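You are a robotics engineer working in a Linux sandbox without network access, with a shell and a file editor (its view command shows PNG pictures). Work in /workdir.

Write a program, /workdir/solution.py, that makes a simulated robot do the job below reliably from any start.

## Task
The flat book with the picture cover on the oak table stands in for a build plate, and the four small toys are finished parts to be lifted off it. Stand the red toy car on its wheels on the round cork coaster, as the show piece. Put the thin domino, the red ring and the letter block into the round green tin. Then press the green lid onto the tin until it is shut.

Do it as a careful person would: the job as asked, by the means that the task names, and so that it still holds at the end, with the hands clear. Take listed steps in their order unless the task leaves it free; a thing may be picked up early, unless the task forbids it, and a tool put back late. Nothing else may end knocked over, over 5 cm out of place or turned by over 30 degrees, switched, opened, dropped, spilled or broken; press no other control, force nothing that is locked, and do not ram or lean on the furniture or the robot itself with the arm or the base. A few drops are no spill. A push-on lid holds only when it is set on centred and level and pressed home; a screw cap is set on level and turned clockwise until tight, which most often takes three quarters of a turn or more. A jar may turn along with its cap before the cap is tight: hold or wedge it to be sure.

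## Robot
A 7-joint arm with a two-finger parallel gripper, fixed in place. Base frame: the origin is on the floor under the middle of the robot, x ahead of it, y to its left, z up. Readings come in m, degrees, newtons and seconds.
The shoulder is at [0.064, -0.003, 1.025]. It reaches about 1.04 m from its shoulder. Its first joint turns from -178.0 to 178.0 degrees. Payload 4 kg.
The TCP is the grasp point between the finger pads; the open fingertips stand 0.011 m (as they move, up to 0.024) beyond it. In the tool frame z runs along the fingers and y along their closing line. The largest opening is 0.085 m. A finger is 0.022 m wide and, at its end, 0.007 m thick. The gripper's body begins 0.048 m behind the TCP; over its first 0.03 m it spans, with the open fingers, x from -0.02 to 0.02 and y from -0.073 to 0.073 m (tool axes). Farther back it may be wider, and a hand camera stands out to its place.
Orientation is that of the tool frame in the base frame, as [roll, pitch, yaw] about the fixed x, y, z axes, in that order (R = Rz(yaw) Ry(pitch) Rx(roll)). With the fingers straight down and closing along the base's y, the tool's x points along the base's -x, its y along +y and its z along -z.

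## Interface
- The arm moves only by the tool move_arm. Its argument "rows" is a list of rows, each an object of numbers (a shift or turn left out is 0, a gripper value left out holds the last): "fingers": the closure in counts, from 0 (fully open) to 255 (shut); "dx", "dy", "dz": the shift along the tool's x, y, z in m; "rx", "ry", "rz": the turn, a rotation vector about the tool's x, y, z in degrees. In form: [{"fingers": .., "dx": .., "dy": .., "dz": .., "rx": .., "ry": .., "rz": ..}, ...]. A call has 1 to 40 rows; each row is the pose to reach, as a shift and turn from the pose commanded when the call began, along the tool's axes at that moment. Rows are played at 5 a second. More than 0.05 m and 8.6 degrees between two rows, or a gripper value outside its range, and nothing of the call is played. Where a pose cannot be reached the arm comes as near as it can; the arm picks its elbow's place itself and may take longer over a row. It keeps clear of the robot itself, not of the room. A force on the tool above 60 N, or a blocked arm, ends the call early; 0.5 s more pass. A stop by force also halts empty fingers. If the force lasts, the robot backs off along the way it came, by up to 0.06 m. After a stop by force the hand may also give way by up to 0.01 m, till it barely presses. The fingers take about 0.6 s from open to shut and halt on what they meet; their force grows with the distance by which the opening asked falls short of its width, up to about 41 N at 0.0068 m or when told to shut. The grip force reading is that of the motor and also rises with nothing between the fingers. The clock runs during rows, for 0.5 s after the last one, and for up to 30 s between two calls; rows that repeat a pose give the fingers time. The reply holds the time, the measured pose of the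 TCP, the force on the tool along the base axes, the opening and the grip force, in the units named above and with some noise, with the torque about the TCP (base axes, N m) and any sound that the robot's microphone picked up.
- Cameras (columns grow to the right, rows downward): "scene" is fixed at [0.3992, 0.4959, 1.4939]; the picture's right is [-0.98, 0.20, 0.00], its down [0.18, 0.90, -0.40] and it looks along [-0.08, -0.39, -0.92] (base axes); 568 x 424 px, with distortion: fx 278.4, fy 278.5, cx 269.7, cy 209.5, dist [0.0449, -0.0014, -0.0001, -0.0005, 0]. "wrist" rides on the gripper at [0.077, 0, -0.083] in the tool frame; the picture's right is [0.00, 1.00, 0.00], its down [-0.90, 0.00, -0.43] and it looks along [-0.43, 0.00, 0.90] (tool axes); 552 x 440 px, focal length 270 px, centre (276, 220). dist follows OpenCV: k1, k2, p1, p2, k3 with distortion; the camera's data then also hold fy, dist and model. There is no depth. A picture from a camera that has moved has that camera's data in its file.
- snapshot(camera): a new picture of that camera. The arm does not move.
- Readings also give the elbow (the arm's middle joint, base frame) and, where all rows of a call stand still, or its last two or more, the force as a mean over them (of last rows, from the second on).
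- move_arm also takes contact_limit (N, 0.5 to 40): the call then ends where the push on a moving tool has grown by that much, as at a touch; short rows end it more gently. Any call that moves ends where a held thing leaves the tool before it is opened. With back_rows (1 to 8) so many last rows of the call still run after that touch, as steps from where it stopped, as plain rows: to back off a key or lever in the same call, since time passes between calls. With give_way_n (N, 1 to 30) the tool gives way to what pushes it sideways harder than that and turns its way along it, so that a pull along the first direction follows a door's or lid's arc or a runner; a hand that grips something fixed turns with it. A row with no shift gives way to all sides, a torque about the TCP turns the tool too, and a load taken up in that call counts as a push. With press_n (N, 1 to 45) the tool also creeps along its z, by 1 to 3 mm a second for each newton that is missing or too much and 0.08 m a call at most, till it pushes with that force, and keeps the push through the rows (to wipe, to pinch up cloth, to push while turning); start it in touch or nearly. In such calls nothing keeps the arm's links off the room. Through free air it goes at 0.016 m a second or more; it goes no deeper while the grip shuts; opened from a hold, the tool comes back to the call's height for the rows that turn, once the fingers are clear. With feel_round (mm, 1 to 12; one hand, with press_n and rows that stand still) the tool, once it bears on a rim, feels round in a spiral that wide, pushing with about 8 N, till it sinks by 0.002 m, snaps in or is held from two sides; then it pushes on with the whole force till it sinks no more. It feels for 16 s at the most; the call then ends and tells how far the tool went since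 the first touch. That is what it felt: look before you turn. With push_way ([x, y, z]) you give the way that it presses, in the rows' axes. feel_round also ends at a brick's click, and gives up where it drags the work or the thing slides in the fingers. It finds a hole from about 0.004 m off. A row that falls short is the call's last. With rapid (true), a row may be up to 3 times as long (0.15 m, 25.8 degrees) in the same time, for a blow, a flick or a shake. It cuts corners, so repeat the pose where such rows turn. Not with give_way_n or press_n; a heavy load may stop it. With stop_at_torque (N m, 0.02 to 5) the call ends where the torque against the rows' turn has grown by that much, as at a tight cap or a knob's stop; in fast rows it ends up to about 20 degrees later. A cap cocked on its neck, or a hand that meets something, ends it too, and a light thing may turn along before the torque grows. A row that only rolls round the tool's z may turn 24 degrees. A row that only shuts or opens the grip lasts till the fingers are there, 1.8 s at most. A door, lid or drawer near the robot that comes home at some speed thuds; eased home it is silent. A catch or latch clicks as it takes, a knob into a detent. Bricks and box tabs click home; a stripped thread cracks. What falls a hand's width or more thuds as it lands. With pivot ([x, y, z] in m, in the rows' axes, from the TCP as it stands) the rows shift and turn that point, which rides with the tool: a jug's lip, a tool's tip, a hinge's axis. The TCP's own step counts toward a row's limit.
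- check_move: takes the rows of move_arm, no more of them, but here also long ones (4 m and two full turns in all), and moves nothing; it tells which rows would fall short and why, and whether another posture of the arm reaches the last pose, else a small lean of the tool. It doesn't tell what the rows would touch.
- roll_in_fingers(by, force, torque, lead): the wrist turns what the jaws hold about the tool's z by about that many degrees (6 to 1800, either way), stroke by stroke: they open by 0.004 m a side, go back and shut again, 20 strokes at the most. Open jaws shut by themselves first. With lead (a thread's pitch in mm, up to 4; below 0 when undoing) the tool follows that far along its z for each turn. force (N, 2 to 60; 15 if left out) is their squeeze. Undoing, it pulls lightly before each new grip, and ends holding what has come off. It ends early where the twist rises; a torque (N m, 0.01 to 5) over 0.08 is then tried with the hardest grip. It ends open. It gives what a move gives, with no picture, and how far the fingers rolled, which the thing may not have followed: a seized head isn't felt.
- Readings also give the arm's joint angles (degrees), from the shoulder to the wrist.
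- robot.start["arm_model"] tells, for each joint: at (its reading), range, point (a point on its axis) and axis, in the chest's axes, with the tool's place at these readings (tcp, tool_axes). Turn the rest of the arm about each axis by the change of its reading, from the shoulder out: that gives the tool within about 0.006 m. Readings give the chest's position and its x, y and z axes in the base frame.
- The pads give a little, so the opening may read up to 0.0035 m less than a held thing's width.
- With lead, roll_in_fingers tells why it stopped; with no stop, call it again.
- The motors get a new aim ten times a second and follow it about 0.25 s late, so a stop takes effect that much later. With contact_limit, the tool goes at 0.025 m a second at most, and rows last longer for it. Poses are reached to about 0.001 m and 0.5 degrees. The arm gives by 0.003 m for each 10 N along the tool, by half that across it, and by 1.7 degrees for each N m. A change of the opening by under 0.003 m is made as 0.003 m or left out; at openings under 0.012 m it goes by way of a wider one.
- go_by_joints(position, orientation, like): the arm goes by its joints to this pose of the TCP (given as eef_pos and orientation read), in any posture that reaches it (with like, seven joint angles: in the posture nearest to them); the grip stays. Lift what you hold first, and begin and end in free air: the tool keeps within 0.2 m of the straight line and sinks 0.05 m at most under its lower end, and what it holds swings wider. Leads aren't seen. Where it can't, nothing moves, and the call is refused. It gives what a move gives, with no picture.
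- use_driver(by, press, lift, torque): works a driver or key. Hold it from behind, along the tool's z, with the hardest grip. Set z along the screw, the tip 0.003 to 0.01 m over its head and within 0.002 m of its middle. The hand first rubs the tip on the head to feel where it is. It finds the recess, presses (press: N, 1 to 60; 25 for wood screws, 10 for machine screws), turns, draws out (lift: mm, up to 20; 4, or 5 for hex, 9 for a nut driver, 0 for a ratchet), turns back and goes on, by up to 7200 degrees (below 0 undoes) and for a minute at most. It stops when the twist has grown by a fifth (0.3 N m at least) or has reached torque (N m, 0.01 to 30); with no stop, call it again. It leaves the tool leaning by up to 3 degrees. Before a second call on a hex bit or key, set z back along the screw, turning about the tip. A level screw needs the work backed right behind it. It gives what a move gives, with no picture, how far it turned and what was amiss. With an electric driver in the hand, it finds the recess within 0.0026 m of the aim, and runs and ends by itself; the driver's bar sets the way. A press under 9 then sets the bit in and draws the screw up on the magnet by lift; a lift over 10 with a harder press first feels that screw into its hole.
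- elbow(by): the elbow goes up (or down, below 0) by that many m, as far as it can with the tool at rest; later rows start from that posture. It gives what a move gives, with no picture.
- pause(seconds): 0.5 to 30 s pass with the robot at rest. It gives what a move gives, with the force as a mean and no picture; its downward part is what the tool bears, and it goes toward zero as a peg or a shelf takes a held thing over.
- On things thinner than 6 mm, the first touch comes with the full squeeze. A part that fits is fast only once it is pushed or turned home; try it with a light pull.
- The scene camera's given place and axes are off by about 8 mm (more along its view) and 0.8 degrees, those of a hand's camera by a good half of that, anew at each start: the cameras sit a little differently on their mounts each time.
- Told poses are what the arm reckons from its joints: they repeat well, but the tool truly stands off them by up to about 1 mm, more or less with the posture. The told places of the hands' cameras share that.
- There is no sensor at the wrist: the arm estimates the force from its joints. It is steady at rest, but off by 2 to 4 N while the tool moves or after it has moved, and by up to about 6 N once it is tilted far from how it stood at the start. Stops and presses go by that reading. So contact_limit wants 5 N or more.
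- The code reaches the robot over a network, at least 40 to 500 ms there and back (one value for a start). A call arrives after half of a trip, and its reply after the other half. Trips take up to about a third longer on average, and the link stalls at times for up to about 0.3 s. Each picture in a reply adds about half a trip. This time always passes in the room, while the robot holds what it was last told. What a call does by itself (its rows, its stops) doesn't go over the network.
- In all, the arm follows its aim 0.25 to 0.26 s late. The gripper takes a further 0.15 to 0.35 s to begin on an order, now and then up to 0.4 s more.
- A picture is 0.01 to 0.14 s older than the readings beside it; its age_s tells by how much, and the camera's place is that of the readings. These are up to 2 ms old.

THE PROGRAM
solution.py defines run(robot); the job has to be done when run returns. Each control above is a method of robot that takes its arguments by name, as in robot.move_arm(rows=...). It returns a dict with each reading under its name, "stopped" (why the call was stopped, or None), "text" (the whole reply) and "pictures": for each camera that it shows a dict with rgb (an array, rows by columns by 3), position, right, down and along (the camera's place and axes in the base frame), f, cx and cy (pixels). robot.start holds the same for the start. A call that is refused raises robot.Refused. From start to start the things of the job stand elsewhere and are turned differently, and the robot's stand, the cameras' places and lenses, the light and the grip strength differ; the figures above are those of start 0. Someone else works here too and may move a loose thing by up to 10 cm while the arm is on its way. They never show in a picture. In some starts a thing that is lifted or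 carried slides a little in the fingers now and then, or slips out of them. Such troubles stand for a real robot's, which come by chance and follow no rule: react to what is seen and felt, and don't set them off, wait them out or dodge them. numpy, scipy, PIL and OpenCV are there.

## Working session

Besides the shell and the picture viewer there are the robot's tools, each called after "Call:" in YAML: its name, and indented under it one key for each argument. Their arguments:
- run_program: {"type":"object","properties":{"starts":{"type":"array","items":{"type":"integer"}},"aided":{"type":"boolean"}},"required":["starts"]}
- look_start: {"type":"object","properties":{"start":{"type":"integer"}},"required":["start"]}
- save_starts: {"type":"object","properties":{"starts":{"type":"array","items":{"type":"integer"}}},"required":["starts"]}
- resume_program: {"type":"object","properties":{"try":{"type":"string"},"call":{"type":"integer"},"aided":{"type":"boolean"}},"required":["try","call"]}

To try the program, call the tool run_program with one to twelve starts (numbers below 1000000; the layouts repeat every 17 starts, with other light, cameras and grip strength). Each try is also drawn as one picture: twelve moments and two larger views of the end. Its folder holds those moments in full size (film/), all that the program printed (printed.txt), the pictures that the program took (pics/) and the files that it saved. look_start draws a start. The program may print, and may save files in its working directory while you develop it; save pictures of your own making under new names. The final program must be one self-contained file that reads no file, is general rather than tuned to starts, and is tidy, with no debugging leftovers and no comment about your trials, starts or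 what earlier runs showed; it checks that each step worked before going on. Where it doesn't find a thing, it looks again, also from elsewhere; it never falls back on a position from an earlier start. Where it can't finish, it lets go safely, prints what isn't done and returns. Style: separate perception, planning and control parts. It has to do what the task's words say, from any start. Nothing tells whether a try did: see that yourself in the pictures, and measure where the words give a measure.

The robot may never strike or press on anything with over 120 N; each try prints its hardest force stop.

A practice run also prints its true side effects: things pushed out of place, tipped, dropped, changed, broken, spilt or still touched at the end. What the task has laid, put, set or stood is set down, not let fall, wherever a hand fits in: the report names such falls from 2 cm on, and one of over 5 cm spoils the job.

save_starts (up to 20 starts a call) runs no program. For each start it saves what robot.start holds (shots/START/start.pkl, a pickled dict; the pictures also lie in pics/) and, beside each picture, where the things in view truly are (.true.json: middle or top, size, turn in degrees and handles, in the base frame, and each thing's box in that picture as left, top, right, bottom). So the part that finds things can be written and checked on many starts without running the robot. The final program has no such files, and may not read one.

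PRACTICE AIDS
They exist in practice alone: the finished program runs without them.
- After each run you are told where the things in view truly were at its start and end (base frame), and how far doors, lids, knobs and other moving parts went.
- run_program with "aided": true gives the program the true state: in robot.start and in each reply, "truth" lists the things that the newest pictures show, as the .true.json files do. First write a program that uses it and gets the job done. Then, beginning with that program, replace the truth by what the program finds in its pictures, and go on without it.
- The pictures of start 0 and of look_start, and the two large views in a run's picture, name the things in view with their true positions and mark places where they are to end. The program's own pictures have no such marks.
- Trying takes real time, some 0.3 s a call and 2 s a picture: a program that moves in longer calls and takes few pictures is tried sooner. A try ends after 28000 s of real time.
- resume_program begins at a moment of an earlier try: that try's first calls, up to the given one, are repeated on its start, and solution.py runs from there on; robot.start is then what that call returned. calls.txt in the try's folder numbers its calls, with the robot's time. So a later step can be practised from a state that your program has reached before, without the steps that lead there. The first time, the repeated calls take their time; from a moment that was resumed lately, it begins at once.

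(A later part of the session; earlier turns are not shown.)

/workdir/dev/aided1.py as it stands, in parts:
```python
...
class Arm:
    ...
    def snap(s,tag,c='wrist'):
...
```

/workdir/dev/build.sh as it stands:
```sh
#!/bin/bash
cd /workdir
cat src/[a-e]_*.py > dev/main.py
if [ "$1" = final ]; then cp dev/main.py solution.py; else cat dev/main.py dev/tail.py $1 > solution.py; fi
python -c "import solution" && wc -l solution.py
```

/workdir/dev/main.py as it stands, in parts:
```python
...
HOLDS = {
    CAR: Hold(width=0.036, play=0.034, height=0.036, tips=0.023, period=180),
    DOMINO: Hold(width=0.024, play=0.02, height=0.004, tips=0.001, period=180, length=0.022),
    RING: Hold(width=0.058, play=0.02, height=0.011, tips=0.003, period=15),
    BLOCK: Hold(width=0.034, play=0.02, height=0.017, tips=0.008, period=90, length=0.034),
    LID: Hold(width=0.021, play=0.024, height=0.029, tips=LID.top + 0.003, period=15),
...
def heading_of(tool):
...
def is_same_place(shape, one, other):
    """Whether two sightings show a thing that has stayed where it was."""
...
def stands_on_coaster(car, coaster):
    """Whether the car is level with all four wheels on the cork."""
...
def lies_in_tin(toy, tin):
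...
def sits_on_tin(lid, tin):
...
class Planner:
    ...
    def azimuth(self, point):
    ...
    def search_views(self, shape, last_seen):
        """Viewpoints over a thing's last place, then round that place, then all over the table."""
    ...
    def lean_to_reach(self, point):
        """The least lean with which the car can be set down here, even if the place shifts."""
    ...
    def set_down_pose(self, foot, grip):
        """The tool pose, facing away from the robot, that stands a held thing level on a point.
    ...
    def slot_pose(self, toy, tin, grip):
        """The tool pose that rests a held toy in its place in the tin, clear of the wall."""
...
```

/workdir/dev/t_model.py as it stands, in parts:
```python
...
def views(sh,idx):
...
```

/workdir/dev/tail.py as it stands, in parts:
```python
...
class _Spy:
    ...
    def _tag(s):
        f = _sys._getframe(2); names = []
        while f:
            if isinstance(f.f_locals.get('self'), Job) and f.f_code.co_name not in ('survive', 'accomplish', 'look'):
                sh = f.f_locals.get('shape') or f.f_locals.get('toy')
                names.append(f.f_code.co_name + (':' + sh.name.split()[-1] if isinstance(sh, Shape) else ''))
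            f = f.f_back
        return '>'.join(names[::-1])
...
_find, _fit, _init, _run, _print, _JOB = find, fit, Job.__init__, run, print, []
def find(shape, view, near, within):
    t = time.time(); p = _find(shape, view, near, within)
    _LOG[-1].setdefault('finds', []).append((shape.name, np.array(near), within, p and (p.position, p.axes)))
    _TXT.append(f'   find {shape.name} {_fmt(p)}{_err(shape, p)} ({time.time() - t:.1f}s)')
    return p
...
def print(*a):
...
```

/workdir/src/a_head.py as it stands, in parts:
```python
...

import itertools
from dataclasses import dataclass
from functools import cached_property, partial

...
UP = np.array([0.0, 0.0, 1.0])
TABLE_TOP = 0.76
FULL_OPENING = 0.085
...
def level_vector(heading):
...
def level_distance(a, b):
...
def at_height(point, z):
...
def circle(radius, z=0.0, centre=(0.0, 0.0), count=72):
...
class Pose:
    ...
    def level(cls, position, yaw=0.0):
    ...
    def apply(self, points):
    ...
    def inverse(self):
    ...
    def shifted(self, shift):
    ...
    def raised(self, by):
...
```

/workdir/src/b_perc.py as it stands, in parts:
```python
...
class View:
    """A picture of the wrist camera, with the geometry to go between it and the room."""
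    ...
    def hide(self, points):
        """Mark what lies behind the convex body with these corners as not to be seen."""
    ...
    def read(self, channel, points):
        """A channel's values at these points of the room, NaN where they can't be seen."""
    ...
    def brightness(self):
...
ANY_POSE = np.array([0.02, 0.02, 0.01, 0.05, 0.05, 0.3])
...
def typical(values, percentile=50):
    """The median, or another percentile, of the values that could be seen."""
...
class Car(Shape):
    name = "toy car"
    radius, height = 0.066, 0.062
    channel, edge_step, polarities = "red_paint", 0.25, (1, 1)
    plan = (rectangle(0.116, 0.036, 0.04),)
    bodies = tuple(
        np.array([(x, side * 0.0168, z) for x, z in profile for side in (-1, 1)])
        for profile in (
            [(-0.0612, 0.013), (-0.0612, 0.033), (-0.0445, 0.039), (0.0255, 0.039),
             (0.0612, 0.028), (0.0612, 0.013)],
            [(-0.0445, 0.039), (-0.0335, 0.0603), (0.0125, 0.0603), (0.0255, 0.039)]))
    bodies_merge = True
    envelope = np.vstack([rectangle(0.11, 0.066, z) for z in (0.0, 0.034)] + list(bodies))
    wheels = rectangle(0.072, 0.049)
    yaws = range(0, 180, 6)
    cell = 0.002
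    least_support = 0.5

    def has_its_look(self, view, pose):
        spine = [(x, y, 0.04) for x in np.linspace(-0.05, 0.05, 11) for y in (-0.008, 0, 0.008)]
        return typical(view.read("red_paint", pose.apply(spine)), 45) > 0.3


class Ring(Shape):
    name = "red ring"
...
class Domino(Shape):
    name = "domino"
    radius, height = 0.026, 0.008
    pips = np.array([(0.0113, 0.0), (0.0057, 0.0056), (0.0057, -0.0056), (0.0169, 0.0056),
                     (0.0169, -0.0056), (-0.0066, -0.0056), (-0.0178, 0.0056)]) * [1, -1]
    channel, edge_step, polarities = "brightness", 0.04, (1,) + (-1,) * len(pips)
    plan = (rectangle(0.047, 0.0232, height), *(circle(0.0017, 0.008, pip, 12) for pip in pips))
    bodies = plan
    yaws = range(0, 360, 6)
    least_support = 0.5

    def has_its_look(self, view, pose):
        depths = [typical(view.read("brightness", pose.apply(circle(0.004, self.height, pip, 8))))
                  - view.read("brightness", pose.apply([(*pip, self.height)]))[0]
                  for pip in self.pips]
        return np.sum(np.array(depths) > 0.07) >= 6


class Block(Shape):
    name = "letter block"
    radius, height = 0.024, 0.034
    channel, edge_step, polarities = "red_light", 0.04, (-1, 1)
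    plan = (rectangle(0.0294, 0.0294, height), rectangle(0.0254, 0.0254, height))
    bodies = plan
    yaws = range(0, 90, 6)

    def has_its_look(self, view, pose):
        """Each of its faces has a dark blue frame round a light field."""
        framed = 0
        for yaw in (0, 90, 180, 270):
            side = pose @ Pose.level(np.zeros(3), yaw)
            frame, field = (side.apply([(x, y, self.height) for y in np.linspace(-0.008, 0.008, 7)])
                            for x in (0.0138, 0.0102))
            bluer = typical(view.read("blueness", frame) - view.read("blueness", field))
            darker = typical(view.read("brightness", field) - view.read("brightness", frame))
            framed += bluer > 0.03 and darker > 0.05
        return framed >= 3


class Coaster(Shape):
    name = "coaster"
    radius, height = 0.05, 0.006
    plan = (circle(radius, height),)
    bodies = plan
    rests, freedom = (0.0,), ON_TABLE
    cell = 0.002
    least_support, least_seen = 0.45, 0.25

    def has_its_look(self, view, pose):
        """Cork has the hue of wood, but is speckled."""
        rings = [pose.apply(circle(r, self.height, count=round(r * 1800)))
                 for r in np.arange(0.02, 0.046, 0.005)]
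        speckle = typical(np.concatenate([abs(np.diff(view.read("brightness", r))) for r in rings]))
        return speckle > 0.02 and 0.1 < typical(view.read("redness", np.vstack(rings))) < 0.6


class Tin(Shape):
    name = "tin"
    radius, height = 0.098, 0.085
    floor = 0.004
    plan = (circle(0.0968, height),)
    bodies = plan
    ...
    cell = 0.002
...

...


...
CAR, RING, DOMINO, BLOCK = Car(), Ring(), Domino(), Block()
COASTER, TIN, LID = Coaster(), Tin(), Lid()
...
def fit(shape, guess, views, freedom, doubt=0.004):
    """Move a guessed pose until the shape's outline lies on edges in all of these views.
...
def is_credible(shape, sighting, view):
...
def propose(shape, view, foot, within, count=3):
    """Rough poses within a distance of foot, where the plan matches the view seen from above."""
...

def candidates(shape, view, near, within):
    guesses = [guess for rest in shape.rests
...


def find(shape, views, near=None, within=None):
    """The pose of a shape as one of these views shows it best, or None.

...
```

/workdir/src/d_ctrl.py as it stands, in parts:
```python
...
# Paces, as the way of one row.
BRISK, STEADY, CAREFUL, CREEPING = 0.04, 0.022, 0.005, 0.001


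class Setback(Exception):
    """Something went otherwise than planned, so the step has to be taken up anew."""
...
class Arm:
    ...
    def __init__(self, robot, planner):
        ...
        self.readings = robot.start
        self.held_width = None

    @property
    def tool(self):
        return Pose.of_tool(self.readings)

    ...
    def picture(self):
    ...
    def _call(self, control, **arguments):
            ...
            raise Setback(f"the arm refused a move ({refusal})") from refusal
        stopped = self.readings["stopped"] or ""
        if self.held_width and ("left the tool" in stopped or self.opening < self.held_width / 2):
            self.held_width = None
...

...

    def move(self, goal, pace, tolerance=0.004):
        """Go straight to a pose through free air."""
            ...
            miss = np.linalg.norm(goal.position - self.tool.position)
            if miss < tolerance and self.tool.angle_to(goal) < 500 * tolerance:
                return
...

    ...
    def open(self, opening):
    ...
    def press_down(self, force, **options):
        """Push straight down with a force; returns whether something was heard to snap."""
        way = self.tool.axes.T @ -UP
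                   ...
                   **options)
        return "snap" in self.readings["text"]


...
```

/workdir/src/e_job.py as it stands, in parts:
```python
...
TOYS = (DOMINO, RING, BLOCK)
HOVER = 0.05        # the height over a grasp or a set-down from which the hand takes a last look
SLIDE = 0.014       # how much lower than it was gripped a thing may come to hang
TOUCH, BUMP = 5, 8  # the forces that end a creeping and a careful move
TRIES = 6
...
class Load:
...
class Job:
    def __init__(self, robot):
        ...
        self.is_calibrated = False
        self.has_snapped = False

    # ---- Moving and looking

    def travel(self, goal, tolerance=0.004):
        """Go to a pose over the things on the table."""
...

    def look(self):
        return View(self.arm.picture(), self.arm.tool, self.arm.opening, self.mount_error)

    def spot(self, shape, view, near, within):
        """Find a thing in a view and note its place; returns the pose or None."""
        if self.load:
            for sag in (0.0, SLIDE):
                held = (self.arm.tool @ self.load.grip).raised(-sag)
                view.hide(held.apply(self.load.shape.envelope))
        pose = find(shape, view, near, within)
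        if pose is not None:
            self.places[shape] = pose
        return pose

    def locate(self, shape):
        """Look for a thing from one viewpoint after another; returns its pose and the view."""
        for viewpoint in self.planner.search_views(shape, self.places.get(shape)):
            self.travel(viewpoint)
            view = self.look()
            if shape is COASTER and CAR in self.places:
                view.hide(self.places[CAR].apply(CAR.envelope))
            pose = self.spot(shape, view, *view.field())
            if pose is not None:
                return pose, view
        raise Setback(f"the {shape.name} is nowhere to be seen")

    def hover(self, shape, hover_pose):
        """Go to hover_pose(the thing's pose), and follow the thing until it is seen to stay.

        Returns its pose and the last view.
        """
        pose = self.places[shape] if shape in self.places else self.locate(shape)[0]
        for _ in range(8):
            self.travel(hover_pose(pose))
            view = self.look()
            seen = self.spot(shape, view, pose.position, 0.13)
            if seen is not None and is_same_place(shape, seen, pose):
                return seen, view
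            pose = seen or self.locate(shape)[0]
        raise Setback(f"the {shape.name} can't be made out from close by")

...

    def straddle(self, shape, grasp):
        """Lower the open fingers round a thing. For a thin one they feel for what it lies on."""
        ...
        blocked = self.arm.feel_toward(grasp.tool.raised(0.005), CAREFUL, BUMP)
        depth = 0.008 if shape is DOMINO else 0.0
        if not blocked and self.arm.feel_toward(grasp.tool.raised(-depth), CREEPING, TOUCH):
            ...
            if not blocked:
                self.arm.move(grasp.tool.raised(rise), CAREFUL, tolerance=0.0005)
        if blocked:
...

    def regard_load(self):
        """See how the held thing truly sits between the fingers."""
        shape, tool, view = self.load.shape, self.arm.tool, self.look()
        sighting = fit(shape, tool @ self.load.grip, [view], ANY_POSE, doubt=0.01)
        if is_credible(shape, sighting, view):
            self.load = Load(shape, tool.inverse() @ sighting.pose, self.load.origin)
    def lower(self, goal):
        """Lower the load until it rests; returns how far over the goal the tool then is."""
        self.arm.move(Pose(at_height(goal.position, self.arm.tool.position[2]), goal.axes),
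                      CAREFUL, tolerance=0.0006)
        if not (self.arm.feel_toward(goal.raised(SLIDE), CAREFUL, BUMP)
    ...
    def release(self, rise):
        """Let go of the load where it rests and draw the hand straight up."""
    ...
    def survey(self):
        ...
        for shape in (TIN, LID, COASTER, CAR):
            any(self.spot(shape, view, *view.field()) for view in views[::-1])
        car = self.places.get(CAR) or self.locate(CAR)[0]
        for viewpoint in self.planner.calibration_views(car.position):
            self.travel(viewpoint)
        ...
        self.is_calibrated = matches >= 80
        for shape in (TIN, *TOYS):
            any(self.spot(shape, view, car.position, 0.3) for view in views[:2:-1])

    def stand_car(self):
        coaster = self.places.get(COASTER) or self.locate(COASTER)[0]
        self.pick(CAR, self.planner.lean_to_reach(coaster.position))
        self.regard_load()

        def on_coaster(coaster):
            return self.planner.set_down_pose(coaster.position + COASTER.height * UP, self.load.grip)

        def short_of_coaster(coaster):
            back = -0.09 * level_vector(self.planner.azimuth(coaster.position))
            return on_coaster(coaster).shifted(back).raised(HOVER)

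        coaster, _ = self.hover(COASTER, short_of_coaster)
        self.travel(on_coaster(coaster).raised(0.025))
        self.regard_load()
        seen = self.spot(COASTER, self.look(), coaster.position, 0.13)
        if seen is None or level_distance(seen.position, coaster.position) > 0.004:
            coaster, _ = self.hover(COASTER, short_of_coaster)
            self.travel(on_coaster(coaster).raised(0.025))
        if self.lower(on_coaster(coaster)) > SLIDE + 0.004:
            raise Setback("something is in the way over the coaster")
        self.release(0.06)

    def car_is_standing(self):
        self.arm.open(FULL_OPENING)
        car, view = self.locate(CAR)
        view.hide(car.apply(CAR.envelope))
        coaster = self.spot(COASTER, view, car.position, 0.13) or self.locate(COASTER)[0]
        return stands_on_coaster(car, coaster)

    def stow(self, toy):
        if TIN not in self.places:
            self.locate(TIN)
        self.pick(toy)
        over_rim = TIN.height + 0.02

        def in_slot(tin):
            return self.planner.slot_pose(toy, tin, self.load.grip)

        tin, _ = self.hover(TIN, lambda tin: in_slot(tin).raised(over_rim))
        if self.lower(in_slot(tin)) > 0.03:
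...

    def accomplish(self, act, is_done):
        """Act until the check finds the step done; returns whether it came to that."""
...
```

```bash
cd /workdir && python - <<'E'
s=open('src/b_perc.py').read()
a=s.index('        """Each of its faces has a dark blue'); b=s.index('class Coaster')
s=s[:a]+'''        """Each of its faces has a dark frame round a cream field."""
        contrasts = []
        for yaw in (0, 90, 180, 270):
            side = pose @ Pose.level(np.zeros(3), yaw)
            frame, field = (side.apply([(x, y, self.height) for y in np.linspace(-0.008, 0.008, 7)])
                            for x in (0.0137, 0.0102))
            contrasts.append(typical(view.read("red_light", field) - view.read("red_light", frame)))
        hue = typical(view.read("redness", pose.apply(circle(0.0102, self.height))))
        return np.sum(np.array(contrasts) > 0.12) >= 3 and -0.08 < hue < 0.3


'''+s[b:]
s=s.replace('''    yaws = range(0, 90, 6)
''','''    yaws = range(0, 90, 6)
    least_support = 0.62
''')
s=s.replace("least_support, least_seen = 0.45, 0.25","least_support, least_seen = 0.65, 0.25")
a=s.index('        """Cork has the hue'); b=s.index('class Tin')
s=s[:a]+'''        """Cork is speckled, and more orange than the wood round it."""
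        rings = [pose.apply(circle(r, self.height, count=round(r * 1800)))
                 for r in np.arange(0.02, 0.046, 0.005)]
        speckle = typical(np.concatenate([abs(np.diff(view.read("brightness", r))) for r in rings]))
        cork, wood = np.vstack(rings), pose.apply(circle(0.063))
        return (speckle > 0.035 and 0.1 < typical(view.read("redness", cork)) < 0.6
                and typical(view.read("blueness", cork)) < typical(view.read("blueness", wood)) - 0.06)


'''+s[b:]
s=s.replace('''    cell = 0.002
    least_seen = 0.4

    def has_its_look(self, view, pose):
        """Its inside is grey metal."""
        inside = np.vstack([circle(r, self.height) for r in (0.06, 0.075, 0.09)])
        return -0.3 < typical(view.read("redness", pose.apply(inside))) < 0.12
''','''    cell = 0.002
    least_support, least_seen = 0.62, 0.4

    def has_its_look(self, view, pose):
        """Its inside is bare, grey metal."""
        inside = pose.apply(np.vstack([circle(r, self.height) for r in (0.06, 0.075, 0.09)]))
        shade = typical(view.read("brightness", inside)) - np.median(view.brightness[view.clear > 0])
        return -0.25 < typical(view.read("redness", inside), 70) < 0.18 and shade > -1.0
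''')
a=s.index('def candidates(')
s=s[:a]+'''def candidates(shape, view, near=None, within=None):
    """Sightings within a distance of a place, or else anywhere in view, credible or not."""
    if near is None:
        near, within = view.field()
    guesses = [guess for rest in shape.rests
               for guess in propose(shape, view, at_height(near, TABLE_TOP + rest), within)]
    if shape is CAR:
        guesses += [guess @ Pose.level(np.zeros(3), 180) for guess in guesses]
    doubt = 0.012 if shape in (CAR, LID) else 2.5 * shape.cell
    return [fit(shape, guess, [view], shape.freedom, doubt) for guess in guesses]


def find(shape, views, near=None, within=None):
    """The pose of a shape as one of these views shows it best, or None."""
    sightings = [sighting for view in views for sighting in candidates(shape, view, near, within)
                 if is_credible(shape, sighting, view)]
    if not sightings:
        return None
    return max(sightings, key=lambda sighting: sighting.support * sighting.seen ** 0.3).pose

'''
s=s.replace('''    yaws = range(0, 360, 6)
    least_support = 0.5
''','''    yaws = range(0, 360, 6)
    least_support = 0.42
''')
open('src/b_perc.py','w').write(s)

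s=open('src/d_ctrl.py').read()
s=s.replace('''BRISK, STEADY, CAREFUL, CREEPING = 0.04, 0.022, 0.005, 0.001
''','''BRISK, STEADY, CAREFUL, CREEPING = 0.04, 0.022, 0.005, 0.001
# How near a move has to come to its goal.
ROUGHLY, EXACTLY = 0.004, 0.0012
''')
s=s.replace('''        self.held_width = None

    @property
    def tool''','''        self.held_width = None
        self.heard_snap = False     # whether a push fit has snapped home, and not popped off since

    @property
    def tool''')
s=s.replace('''        stopped = self.readings["stopped"] or ""
''','''        for sound in re.findall(r"\\b(snap|pop)\\b", self.readings["text"]):
            self.heard_snap = sound == "snap"
        stopped = self.readings["stopped"] or ""
''')
s=s.replace("def move(self, goal, pace, tolerance=0.004):","def move(self, goal, pace, tolerance=ROUGHLY):")
s=s.replace("< 500 * tolerance","< 800 * tolerance")
s=s.replace('''        """Push straight down with a force; returns whether something was heard to snap."""''','''        """Push straight down with a force."""''')
s=s.replace('''        return "snap" in self.readings["text"]
''','')
open('src/d_ctrl.py','w').write(s)
s=open('src/a_head.py').read()
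s=s.replace("import itertools\n","import itertools\nimport re\n")
open('src/a_head.py','w').write(s)

s=open('src/e_job.py').read()
s=s.replace("        self.has_snapped = False\n","")
s=s.replace("def travel(self, goal, tolerance=0.004):","def travel(self, goal, tolerance=ROUGHLY):")
a=s.index('    def look(self):'); b=s.index('    def straddle(')
s=s[:a]+'''    def look(self):
        return View(self.arm.picture(), self.arm.tool, self.arm.opening, self.mount_error)

    def look_past_load(self):
        view = self.look()
        if self.load:
            for sag in (0.0, SLIDE):
                held = (self.arm.tool @ self.load.grip).raised(-sag)
                view.hide(held.apply(self.load.shape.envelope))
        return view

    def spot(self, shape, views, near=None, within=NEARBY):
        """Find a thing in these views and note its place; returns the pose or None."""
        pose = find(shape, views, near, within)
        if pose is not None:
            self.places[shape] = pose
        return pose

    def locate(self, shape):
        """Look for a thing from one viewpoint after another; returns its pose and the view."""
        for viewpoint in self.planner.search_views(shape, self.places.get(shape)):
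            self.travel(viewpoint)
            view = self.look_past_load()
            if shape is COASTER and CAR in self.places:
                view.hide(self.places[CAR].apply(CAR.envelope))
            pose = self.spot(shape, [view])
            if pose is not None:
                return pose, view
        raise Setback(f"the {shape.name} is nowhere to be seen")

    def place_of(self, shape):
        return self.places.get(shape) or self.locate(shape)[0]

    def approach(self, shape, hand_for):
        """Go to hand_for(the thing's pose), and follow the thing until it is seen to stay."""
        pose = self.place_of(shape)
        for _ in range(TRIES):
            self.travel(hand_for(pose))
            seen = self.spot(shape, [self.look_past_load()], pose.position)
            if seen is not None and is_same_place(shape, seen, pose):
                return seen
            pose = seen or self.locate(shape)[0]
        raise Setback(f"the {shape.name} can't be made out from close by")

    def has_moved(self, shape, pose, by):
        """Whether one more look shows the thing farther than that from this pose."""
        seen = self.spot(shape, [self.look_past_load()], pose.position)
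        return seen is not None and level_distance(seen.position, pose.position) > by

    # ---- Taking and setting down

    def choose_grasp(self, shape, pose, least_lean):
        others = {other: place for other, place in self.places.items() if other is not shape}
        return self.planner.grasp(shape, pose, others, least_lean, heading_of(self.arm.tool),
                                  self.failed_headings[shape])

    def measure(self, shape, least_lean):
        """Look at a thing from afar and from over its grasp; returns the pose that fits both."""
        for _ in range(TRIES):
            from_afar, far_view = self.locate(shape)
            self.travel(self.choose_grasp(shape, from_afar, least_lean).tool.raised(HOVER))
            close_view = self.look()
            pose = self.spot(shape, [close_view], from_afar.position)
            if pose is not None and is_same_place(shape, pose, from_afar):
                self.places[shape] = fit(shape, pose, [far_view, close_view], shape.freedom).pose
                return self.places[shape]
            if pose is None:
                self.failed_headings[shape].append(heading_of(self.arm.tool))
        raise Setback(f"the {shape.name} can't be made out from close by")

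    def pick(self, shape, least_lean=0):
        """Take a thing and lift it a little."""
        self.arm.open(FULL_OPENING)
        pose = self.measure(shape, least_lean)
        grasp = self.choose_grasp(shape, pose, least_lean)
        self.arm.open(grasp.opening)
        self.travel(grasp.tool.raised(HOVER), EXACTLY)
        self.straddle(shape, grasp)
        if self.has_moved(shape, pose, by=0.012):
            raise Setback(f"the {shape.name} has moved")
        if not self.arm.grip(HOLDS[shape].width):
            self.failed_headings[shape].append(heading_of(grasp.tool))
            self.arm.open(grasp.opening)
            raise Setback(f"the fingers did not catch the {shape.name}")
        del self.places[shape]
        grip = grasp.tool.inverse() @ pose
        self.load = Load(shape, grip, self.arm.tool)
        self.arm.move(self.arm.tool.raised(0.03), 2 * CAREFUL)

'''+s[b:]
s=s.replace("SLIDE = 0.014 ","NEARBY = 0.13       # how far from its last place a thing is sought first\nSLIDE = 0.014 ")
s=s.replace("depth = 0.008 if","depth = 0.012 if")
s=s.replace("CAREFUL, tolerance=0.0005)","CAREFUL, EXACTLY)").replace("CAREFUL, tolerance=0.0006)","CAREFUL, EXACTLY)")
s=s.replace('''[view], ANY_POSE, doubt=0.01)
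        if is_credible(shape, sighting, view):''','''[view], shape.freedom, doubt=0.01)
        if sighting.support >= shape.least_support:''')
s=s.replace('''            any(self.spot(shape, view, *view.field()) for view in views[::-1])
        car = self.places.get(CAR) or self.locate(CAR)[0]
''','''            self.spot(shape, views)
        car = self.place_of(CAR)
''')
s=s.replace('''        for shape in (TIN, *TOYS):
            any(self.spot(shape, view, car.position, 0.3) for view in views[:2:-1])
''','''        for toy in TOYS:
            self.spot(toy, views[len(overviews):], car.position, 0.22)
''')
a=s.index('    def stand_car(self):'); b=s.index('    def accomplish(')
s=s[:a]+'''    def stand_car(self):
        def on_coaster(coaster):
            return self.planner.set_down_pose(coaster.position + COASTER.height * UP, self.load.grip)

        def short_of_coaster(coaster):
            back = -0.09 * level_vector(self.planner.azimuth(coaster.position))
            return on_coaster(coaster).shifted(back).raised(HOVER)

        self.pick(CAR, self.planner.lean_to_reach(self.place_of(COASTER).position))
        self.regard_load()
        for _ in range(TRIES):
            coaster = self.approach(COASTER, short_of_coaster)
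            self.travel(on_coaster(coaster).raised(0.025))
            if not self.has_moved(COASTER, coaster, by=0.006):
                break
        if self.lower(on_coaster(coaster)) > SLIDE + 0.004:
            raise Setback("something is in the way over the coaster")
        self.release(0.06)

    def car_is_standing(self):
        self.arm.open(FULL_OPENING)
        car, view = self.locate(CAR)
        view.hide(car.apply(CAR.envelope))
        return stands_on_coaster(car, self.spot(COASTER, [view]) or self.locate(COASTER)[0])

    def stow(self, toy):
        def in_slot(tin):
            return self.planner.slot_pose(toy, tin, self.load.grip)

        over_rim = TIN.height + 0.02
        self.place_of(TIN)
        self.pick(toy)
        tin = self.approach(TIN, lambda tin: in_slot(tin).raised(over_rim))
        if self.lower(in_slot(tin)) > 0.03:
            raise Setback("something is in the way in the tin")
        self.release(over_rim)

    def is_stowed(self, toy):
        self.arm.open(FULL_OPENING)
        pose, view = self.locate(toy)
        return lies_in_tin(pose, self.spot(TIN, [view]) or self.locate(TIN)[0])

    def shut_tin(self):
        def on_tin():
            return self.planner.set_down_pose(tin.position + LID.seat * UP, self.load.grip)

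        self.arm.open(FULL_OPENING)
        tin = self.approach(TIN, lambda tin: self.planner.viewpoint(tin.position + TIN.height * UP, 0.2))
        self.pick(LID)
        self.travel(on_tin().raised(0.035))
        self.regard_load()
        if self.lower(on_tin()) > 0.006:
            raise Setback("the lid does not slip over the rim")
        for force in (15, 28, 42):
            if not self.arm.heard_snap:
                self.arm.press_down(force)
        self.arm.press_down(4)
        self.release(0.06)

    def tin_is_shut(self):
        self.arm.open(FULL_OPENING)
        return self.arm.heard_snap and sits_on_tin(self.locate(LID)[0], self.places[TIN])

'''+s[b:]
open('src/e_job.py','w').write(s)
s=open('dev/tail.py').read()
s=s.replace("def find(shape, view, near, within):\n    t = time.time(); p = _find(shape, view, near, within)","def find(shape, views, near=None, within=None):\n    t = time.time(); p = _find(shape, views, near, within)")
s=s.replace("np.array(near), within","near, within").replace("('survive', 'accomplish', 'look')","('survive', 'accomplish', 'look', 'look_past_load')")
open('dev/tail.py','w').write(s)
E
cat > dev/summ.py <<'E'
import sys,glob,re
# usage: summ.py prefix ; short account of each run's log
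for f in sorted(glob.glob(f'runs/{sys.argv[1]}*/log.txt')):
    L=open(f).read().split('\n'); pic='';out=[]
    for l in L:
        if l.startswith('PIC'): pic=l[4:]; continue
        if l.startswith('***') and 'Done:' not in l: out.append(f'  [{pic.split()[0]}] {l}')
        elif 'find' in l[:8] and ' None' in l and not re.search(r'(stand_car>has_moved|survey)',pic): out.append(f'  miss {pic} {l[8:60]}')
        elif 'heard' in l: out.append('  '+l.split()[1]+' '+re.sub('.*heard','heard',l))
        elif 'stopped' in l and 'as much as was asked' not in l or 'Error' in l or 'short' in l: out.append('  '+l[:330])
        m=re.search(r'err \[(.*?)\]',l)
        if m and 'survey' not in pic:
            e=[float(x) for x in m.group(1).split(',')]
            if (e[0]**2+e[1]**2)**.5>(2.2 if 'fit' in l[:8] else 5) or abs(e[2])>(4 if 'fit' in l[:8] else 9): out.append(f'  off {pic} {l[3:22]} {e}')
    print(f.split('/')[1],'pics',pic.split()[0]); print('\n'.join(out))
E
dev/build.sh
```

```text
1334 solution.py
```

Call:
run_program:
  starts: [1,7,10,13,16,25]
  aided: true

```text
start 1: the program ran to its end; ended at 308 s after 192 calls; force stops 0; side effects: none; picture: runs/007_start1/film.png
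truly, at the start (base frame, m): toy car middle [0.38, 0.225, 0.811], turned 90.0 degrees; coaster middle [0.463, 0.464, 0.763], turned 130.0 degrees; red ring middle [0.475, 0.31, 0.786], turned 90.0 degrees; games tin middle [0.405, -0.222, 0.802], turned -120.0 degrees; letter block middle [0.475, 0.19, 0.792], turned 90.0 degrees; domino middle [0.38, 0.335, 0.779], turned 90.0 degrees; mug middle [0.65, -0.26, 0.807], turned -120.0 degrees; teaspoon middle [0.64, -0.14, 0.767], turned 170.0 degrees; mug middle [0.65, -0.42, 0.807], turned -70.0 degrees
truly, at the end (base frame, m): toy car middle [0.464, 0.466, 0.802], turned 49.0 degrees; coaster middle [0.463, 0.464, 0.763], turned 130.0 degrees; games tin middle [0.405, -0.222, 0.802], turned -120.0 degrees; book middle [0.43, 0.26, 0.767], turned 90.0 degrees; teaspoon middle [0.64, -0.14, 0.767], turned 170.0 degrees; lid middle [0.405, -0.222, 0.849], turned 49.0 degrees
truly, parts that move: kettle lid turns from 0 (shut) to 82 (open) degrees: -0 at the start, -0 to -0 on the way, -0 at the end; rear axle of the toy car turns from 0 (shut) to 360 (open) degrees: -0 at the start, -0.6 to 0.6 on the way, -0.2 at the end; front axle of the toy car turns from 0 (shut) to 360 (open) degrees: -0 at the start, -0 to 1.5 on the way, 1.5 at the end; remote power key slides from 0 (shut) to 2 (open) mm: -0 at the start, -0 to -0 on the way, -0 at the end; remote louder key slides from 0 (shut) to 2 (open) mm: -0 at the start, -0 to -0 on the way, -0 at the end; remote channel key slides from 0 (shut) to 2 (open) mm: -0 at the start, -0 to -0 on the way, -0 at the end; remote quieter key slides from 0 (shut) to 2 (open) mm: -0 at the start, -0 to -0 on the way, -0 at the end; kettle switch turns from 0 (shut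) to 14 (open) degrees: 0 at the start, 0 to 0 on the way, 0 at the end
Setback: the thing slipped out of the fingers.
Setback: the thing slipped out of the fingers.
Setback: the arm can't reach there.
Setback: the arm can't reach there.
Setback: the arm can't reach there.
Setback: the arm can't reach there.
Setback: the arm can't reach there.
Not done: shutting the tin.

start 7: the program ran to its end; ended at 257 s after 137 calls; force stops 0; side effects: none; picture: runs/007_start7/film.png
truly, at the start (base frame, m): toy car middle [0.38, 0.225, 0.811], turned 90.0 degrees; coaster middle [0.328, 0.5, 0.763], turned -119.0 degrees; red ring middle [0.475, 0.31, 0.786], turned 90.0 degrees; games tin middle [0.438, -0.19, 0.802], turned -170.0 degrees; letter block middle [0.475, 0.19, 0.792], turned 90.0 degrees; domino middle [0.38, 0.335, 0.779], turned 90.0 degrees; teaspoon middle [0.64, -0.14, 0.767], turned 170.0 degrees; mug middle [0.65, -0.26, 0.807], turned -120.0 degrees; lid middle [0.67, 0.06, 0.777], turned 90.0 degrees; rear axle of the toy car middle [0.38, 0.189, 0.791], turned to -0.0 degrees (shut 0.0, open 360.0); mug middle [0.65, -0.42, 0.807], turned -70.0 degrees
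truly, at the end (base frame, m): toy car middle [0.327, 0.502, 0.802], turned 62.0 degrees; coaster middle [0.328, 0.5, 0.763], turned -119.0 degrees; games tin middle [0.439, -0.19, 0.802], turned -170.0 degrees; book middle [0.43, 0.26, 0.767], turned 90.0 degrees; lid middle [0.439, -0.19, 0.848], turned 58.0 degrees; teaspoon middle [0.64, -0.14, 0.767], turned 170.0 degrees
truly, parts that move: rear axle of the toy car turns from 0 (shut) to 360 (open) degrees: -0 at the start, -13.3 to 1 on the way, -13.3 at the end; kettle lid turns from 0 (shut) to 82 (open) degrees: -0 at the start, -0 to -0 on the way, -0 at the end; front axle of the toy car turns from 0 (shut) to 360 (open) degrees: -0 at the start, -9 to 1.3 on the way, -9 at the end; remote power key slides from 0 (shut) to 2 (open) mm: -0 at the start, -0 to -0 on the way, -0 at the end; remote louder key slides from 0 (shut) to 2 (open) mm: -0 at the start, -0 to -0 on the way, -0 at the end; remote quieter key slides from 0 (shut) to 2 (open) mm: -0 at the start, -0 to -0 on the way, -0 at the end; remote channel key slides from 0 (shut) to 2 (open) mm: -0 at the start, -0 to -0 on the way, -0 at the end; remote mute key slides from 0 (shut) to 2 (open) mm: -0 at the start, -0 to -0 on the way, -0 at the end
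Setback: the thing slipped out of the fingers.
Done: the car stands on the coaster, and the toys are in the shut tin.

start 10: the program ran to its end; ended at 329 s after 169 calls; force stops 0; side effects: none; picture: runs/007_start10/film.png
truly, at the start (base frame, m): toy car middle [0.38, 0.225, 0.811], turned 90.0 degrees; coaster middle [0.461, 0.71, 0.763], turned 156.0 degrees; red ring middle [0.475, 0.31, 0.786], turned 90.0 degrees; games tin middle [0.434, 0.025, 0.802], turned 1.0 degrees; letter block middle [0.475, 0.19, 0.792], turned 90.0 degrees; domino middle [0.38, 0.335, 0.779], turned 90.0 degrees; teaspoon middle [0.64, -0.14, 0.767], turned 170.0 degrees; mug middle [0.65, -0.26, 0.807], turned -120.0 degrees; lid middle [0.67, 0.06, 0.777], turned 90.0 degrees; rear axle of the toy car middle [0.38, 0.189, 0.791], turned to -0.0 degrees (shut 0.0, open 360.0)
truly, at the end (base frame, m): toy car middle [0.463, 0.713, 0.802], turned 61.0 degrees; coaster middle [0.461, 0.71, 0.763], turned 156.0 degrees; games tin middle [0.436, 0.026, 0.802], turned 1.0 degrees; lid middle [0.436, 0.026, 0.848], turned 88.0 degrees; book middle [0.43, 0.26, 0.767], turned 90.0 degrees; teaspoon middle [0.64, -0.14, 0.767], turned 170.0 degrees
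truly, parts that move: rear axle of the toy car turns from 0 (shut) to 360 (open) degrees: -0 at the start, -0 to 9 on the way, 7.1 at the end; kettle lid turns from 0 (shut) to 82 (open) degrees: -0 at the start, -0 to -0 on the way, -0 at the end; front axle of the toy car turns from 0 (shut) to 360 (open) degrees: -0 at the start, -0 to 10.8 on the way, 9.2 at the end; remote power key slides from 0 (shut) to 2 (open) mm: -0 at the start, -0 to -0 on the way, -0 at the end; remote louder key slides from 0 (shut) to 2 (open) mm: -0 at the start, -0 to -0 on the way, -0 at the end; right table drawer slides from 0 (shut) to 330 (open) mm: 0 at the start, 0 to 0 on the way, 0 at the end; left table drawer slides from 0 (shut) to 330 (open) mm: 0 at the start, 0 to 0 on the way, 0 at the end; remote channel key slides from 0 (shut) to 2 (open) mm: -0 at the start, -0 to -0 on the way, -0 at the end
Done: the car stands on the coaster, and the toys are in the shut tin.

start 13: the program ran to its end; ended at 365 s after 208 calls; force stops 0; side effects: none; picture: runs/007_start13/film.png
truly, at the start (base frame, m): toy car middle [0.38, 0.225, 0.811], turned 90.0 degrees; coaster middle [0.455, 0.659, 0.763], turned 29.0 degrees; red ring middle [0.475, 0.31, 0.786], turned 90.0 degrees; games tin middle [0.453, 0.018, 0.802], turned 2.0 degrees; letter block middle [0.475, 0.19, 0.792], turned 90.0 degrees; domino middle [0.38, 0.335, 0.779], turned 90.0 degrees; front axle of the toy car middle [0.38, 0.261, 0.791], turned to -0.0 degrees (shut 0.0, open 360.0); rear axle of the toy car middle [0.38, 0.189, 0.791], turned to -0.0 degrees (shut 0.0, open 360.0); book middle [0.43, 0.26, 0.767], turned 90.0 degrees
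truly, at the end (base frame, m): toy car middle [0.542, -0.356, 0.796], turned -73.0 degrees; coaster middle [0.455, 0.659, 0.763], turned 29.0 degrees; red ring middle [0.475, 0.31, 0.786], turned 90.0 degrees; games tin middle [0.453, 0.018, 0.802], turned 2.0 degrees; letter block middle [0.475, 0.19, 0.792], turned 90.0 degrees; domino middle [0.38, 0.335, 0.779], turned 90.0 degrees; lid middle [0.67, 0.06, 0.777], turned 90.0 degrees; book middle [0.43, 0.26, 0.767], turned 90.0 degrees; teaspoon middle [0.64, -0.14, 0.767], turned 170.0 degrees
truly, parts that move: front axle of the toy car turns from 0 (shut) to 360 (open) degrees: -0 at the start, -0.8 to 381.6 on the way, 381.6 at the end; rear axle of the toy car turns from 0 (shut) to 360 (open) degrees: -0 at the start, -16.9 to 102.4 on the way, 99.2 at the end; remote power key slides from 0 (shut) to 2 (open) mm: -0 at the start, -0 to -0 on the way, -0 at the end; remote louder key slides from 0 (shut) to 2 (open) mm: -0 at the start, -0 to -0 on the way, -0 at the end; remote quieter key slides from 0 (shut) to 2 (open) mm: -0 at the start, -0 to -0 on the way, -0 at the end; remote channel key slides from 0 (shut) to 2 (open) mm: -0 at the start, -0 to -0 on the way, -0 at the end; remote mute key slides from 0 (shut) to 2 (open) mm: -0 at the start, -0 to -0 on the way, -0 at the end; kettle switch turns from 0 (shut) to 14 (open) degrees: 0 at the start, 0 to 0 on the way, 0 at the end
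Setback: the arm can't reach there.
Setback: the arm can't reach there.
Setback: the arm can't reach there.
Setback: the arm can't reach there.
Setback: the arm can't reach there.
Setback: the thing slipped out of the fingers.
Setback: the arm can't reach there.
Setback: the arm can't reach there.
Setback: the arm can't reach there.
Setback: the thing slipped out of the fingers.
Setback: the arm can't reach there.
Setback: the arm can't reach there.
Setback: the arm can't reach there.
Not done: standing the car on the coaster; putting the domino into the tin; putting the red ring into the tin; putting the letter block into the tin; shutting the tin.

start 16: the program ran to its end; ended at 250 s after 144 calls; force stops 0; side effects: none; picture: runs/007_start16/film.png
truly, at the start (base frame, m): toy car middle [0.48, 0.275, 0.811], turned 90.0 degrees; coaster middle [0.714, 0.499, 0.763], turned -142.0 degrees; red ring middle [0.575, 0.36, 0.786], turned 90.0 degrees; games tin middle [0.482, -0.152, 0.802], turned -1.0 degrees; letter block middle [0.575, 0.24, 0.792], turned 90.0 degrees; domino middle [0.48, 0.385, 0.779], turned 90.0 degrees
truly, at the end (base frame, m): toy car middle [0.715, 0.5, 0.802], turned 38.0 degrees; coaster middle [0.714, 0.499, 0.763], turned -142.0 degrees; games tin middle [0.483, -0.152, 0.802], turned -1.0 degrees; lid middle [0.483, -0.152, 0.848], turned 61.0 degrees; book middle [0.53, 0.31, 0.767], turned 90.0 degrees; teaspoon middle [0.74, -0.09, 0.767], turned 170.0 degrees
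truly, parts that move: rear axle of the toy car turns from 0 (shut) to 360 (open) degrees: -0 at the start, -10 to 1.2 on the way, -10 at the end; front axle of the toy car turns from 0 (shut) to 360 (open) degrees: -0 at the start, -8.9 to -0 on the way, -8.9 at the end; remote power key slides from 0 (shut) to 2 (open) mm: -0 at the start, -0 to -0 on the way, -0 at the end; right table drawer slides from 0 (shut) to 330 (open) mm: 0 at the start, 0 to 0 on the way, 0 at the end; left table drawer slides from 0 (shut) to 330 (open) mm: 0 at the start, 0 to 0 on the way, 0 at the end; remote louder key slides from 0 (shut) to 2 (open) mm: -0 at the start, -0 to -0 on the way, -0 at the end; remote quieter key slides from 0 (shut) to 2 (open) mm: -0 at the start, -0 to -0 on the way, -0 at the end; remote channel key slides from 0 (shut) to 2 (open) mm: -0 at the start, -0 to -0 on the way, -0 at the end
Done: the car stands on the coaster, and the toys are in the shut tin.

start 25: the program ran to its end; ended at 305 s after 141 calls; force stops 0; side effects: none; picture: runs/007_start25/film.png
truly, at the start (base frame, m): toy car middle [0.43, 0.225, 0.811], turned 90.0 degrees; coaster middle [0.535, 0.717, 0.763], turned -177.0 degrees; red ring middle [0.525, 0.31, 0.786], turned 90.0 degrees; games tin middle [0.447, -0.143, 0.802], turned -18.0 degrees; letter block middle [0.525, 0.19, 0.792], turned 90.0 degrees; domino middle [0.43, 0.335, 0.779], turned 90.0 degrees; front axle of the toy car middle [0.43, 0.261, 0.791], turned to -0.0 degrees (shut 0.0, open 360.0); rear axle of the toy car middle [0.43, 0.189, 0.791], turned to -0.0 degrees (shut 0.0, open 360.0); book middle [0.48, 0.26, 0.767], turned 90.0 degrees; lid middle [0.72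, 0.06, 0.777], turned 90.0 degrees
truly, at the end (base frame, m): toy car middle [0.535, 0.718, 0.802], turned 57.0 degrees; coaster middle [0.535, 0.717, 0.763], turned -177.0 degrees; games tin middle [0.448, -0.143, 0.802], turned -18.0 degrees; book middle [0.48, 0.26, 0.767], turned 90.0 degrees; lid middle [0.448, -0.143, 0.848], turned 63.0 degrees; teaspoon middle [0.69, -0.14, 0.767], turned 170.0 degrees
truly, parts that move: front axle of the toy car turns from 0 (shut) to 360 (open) degrees: -0 at the start, -0.3 to 1.8 on the way, 0.4 at the end; rear axle of the toy car turns from 0 (shut) to 360 (open) degrees: -0 at the start, -9 to 0.8 on the way, -8.9 at the end; remote power key slides from 0 (shut) to 2 (open) mm: -0 at the start, -0 to -0 on the way, -0 at the end; remote louder key slides from 0 (shut) to 2 (open) mm: -0 at the start, -0 to -0 on the way, -0 at the end; right table drawer slides from 0 (shut) to 330 (open) mm: 0 at the start, 0 to 0 on the way, 0 at the end; left table drawer slides from 0 (shut) to 330 (open) mm: 0 at the start, 0 to 0 on the way, 0 at the end; remote channel key slides from 0 (shut) to 2 (open) mm: -0 at the start, -0 to -0 on the way, -0 at the end; remote mute key slides from 0 (shut) to 2 (open) mm: -0 at the start, -0 to -0 on the way, -0 at the end
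Done: the car stands on the coaster, and the toys are in the shut tin.
```

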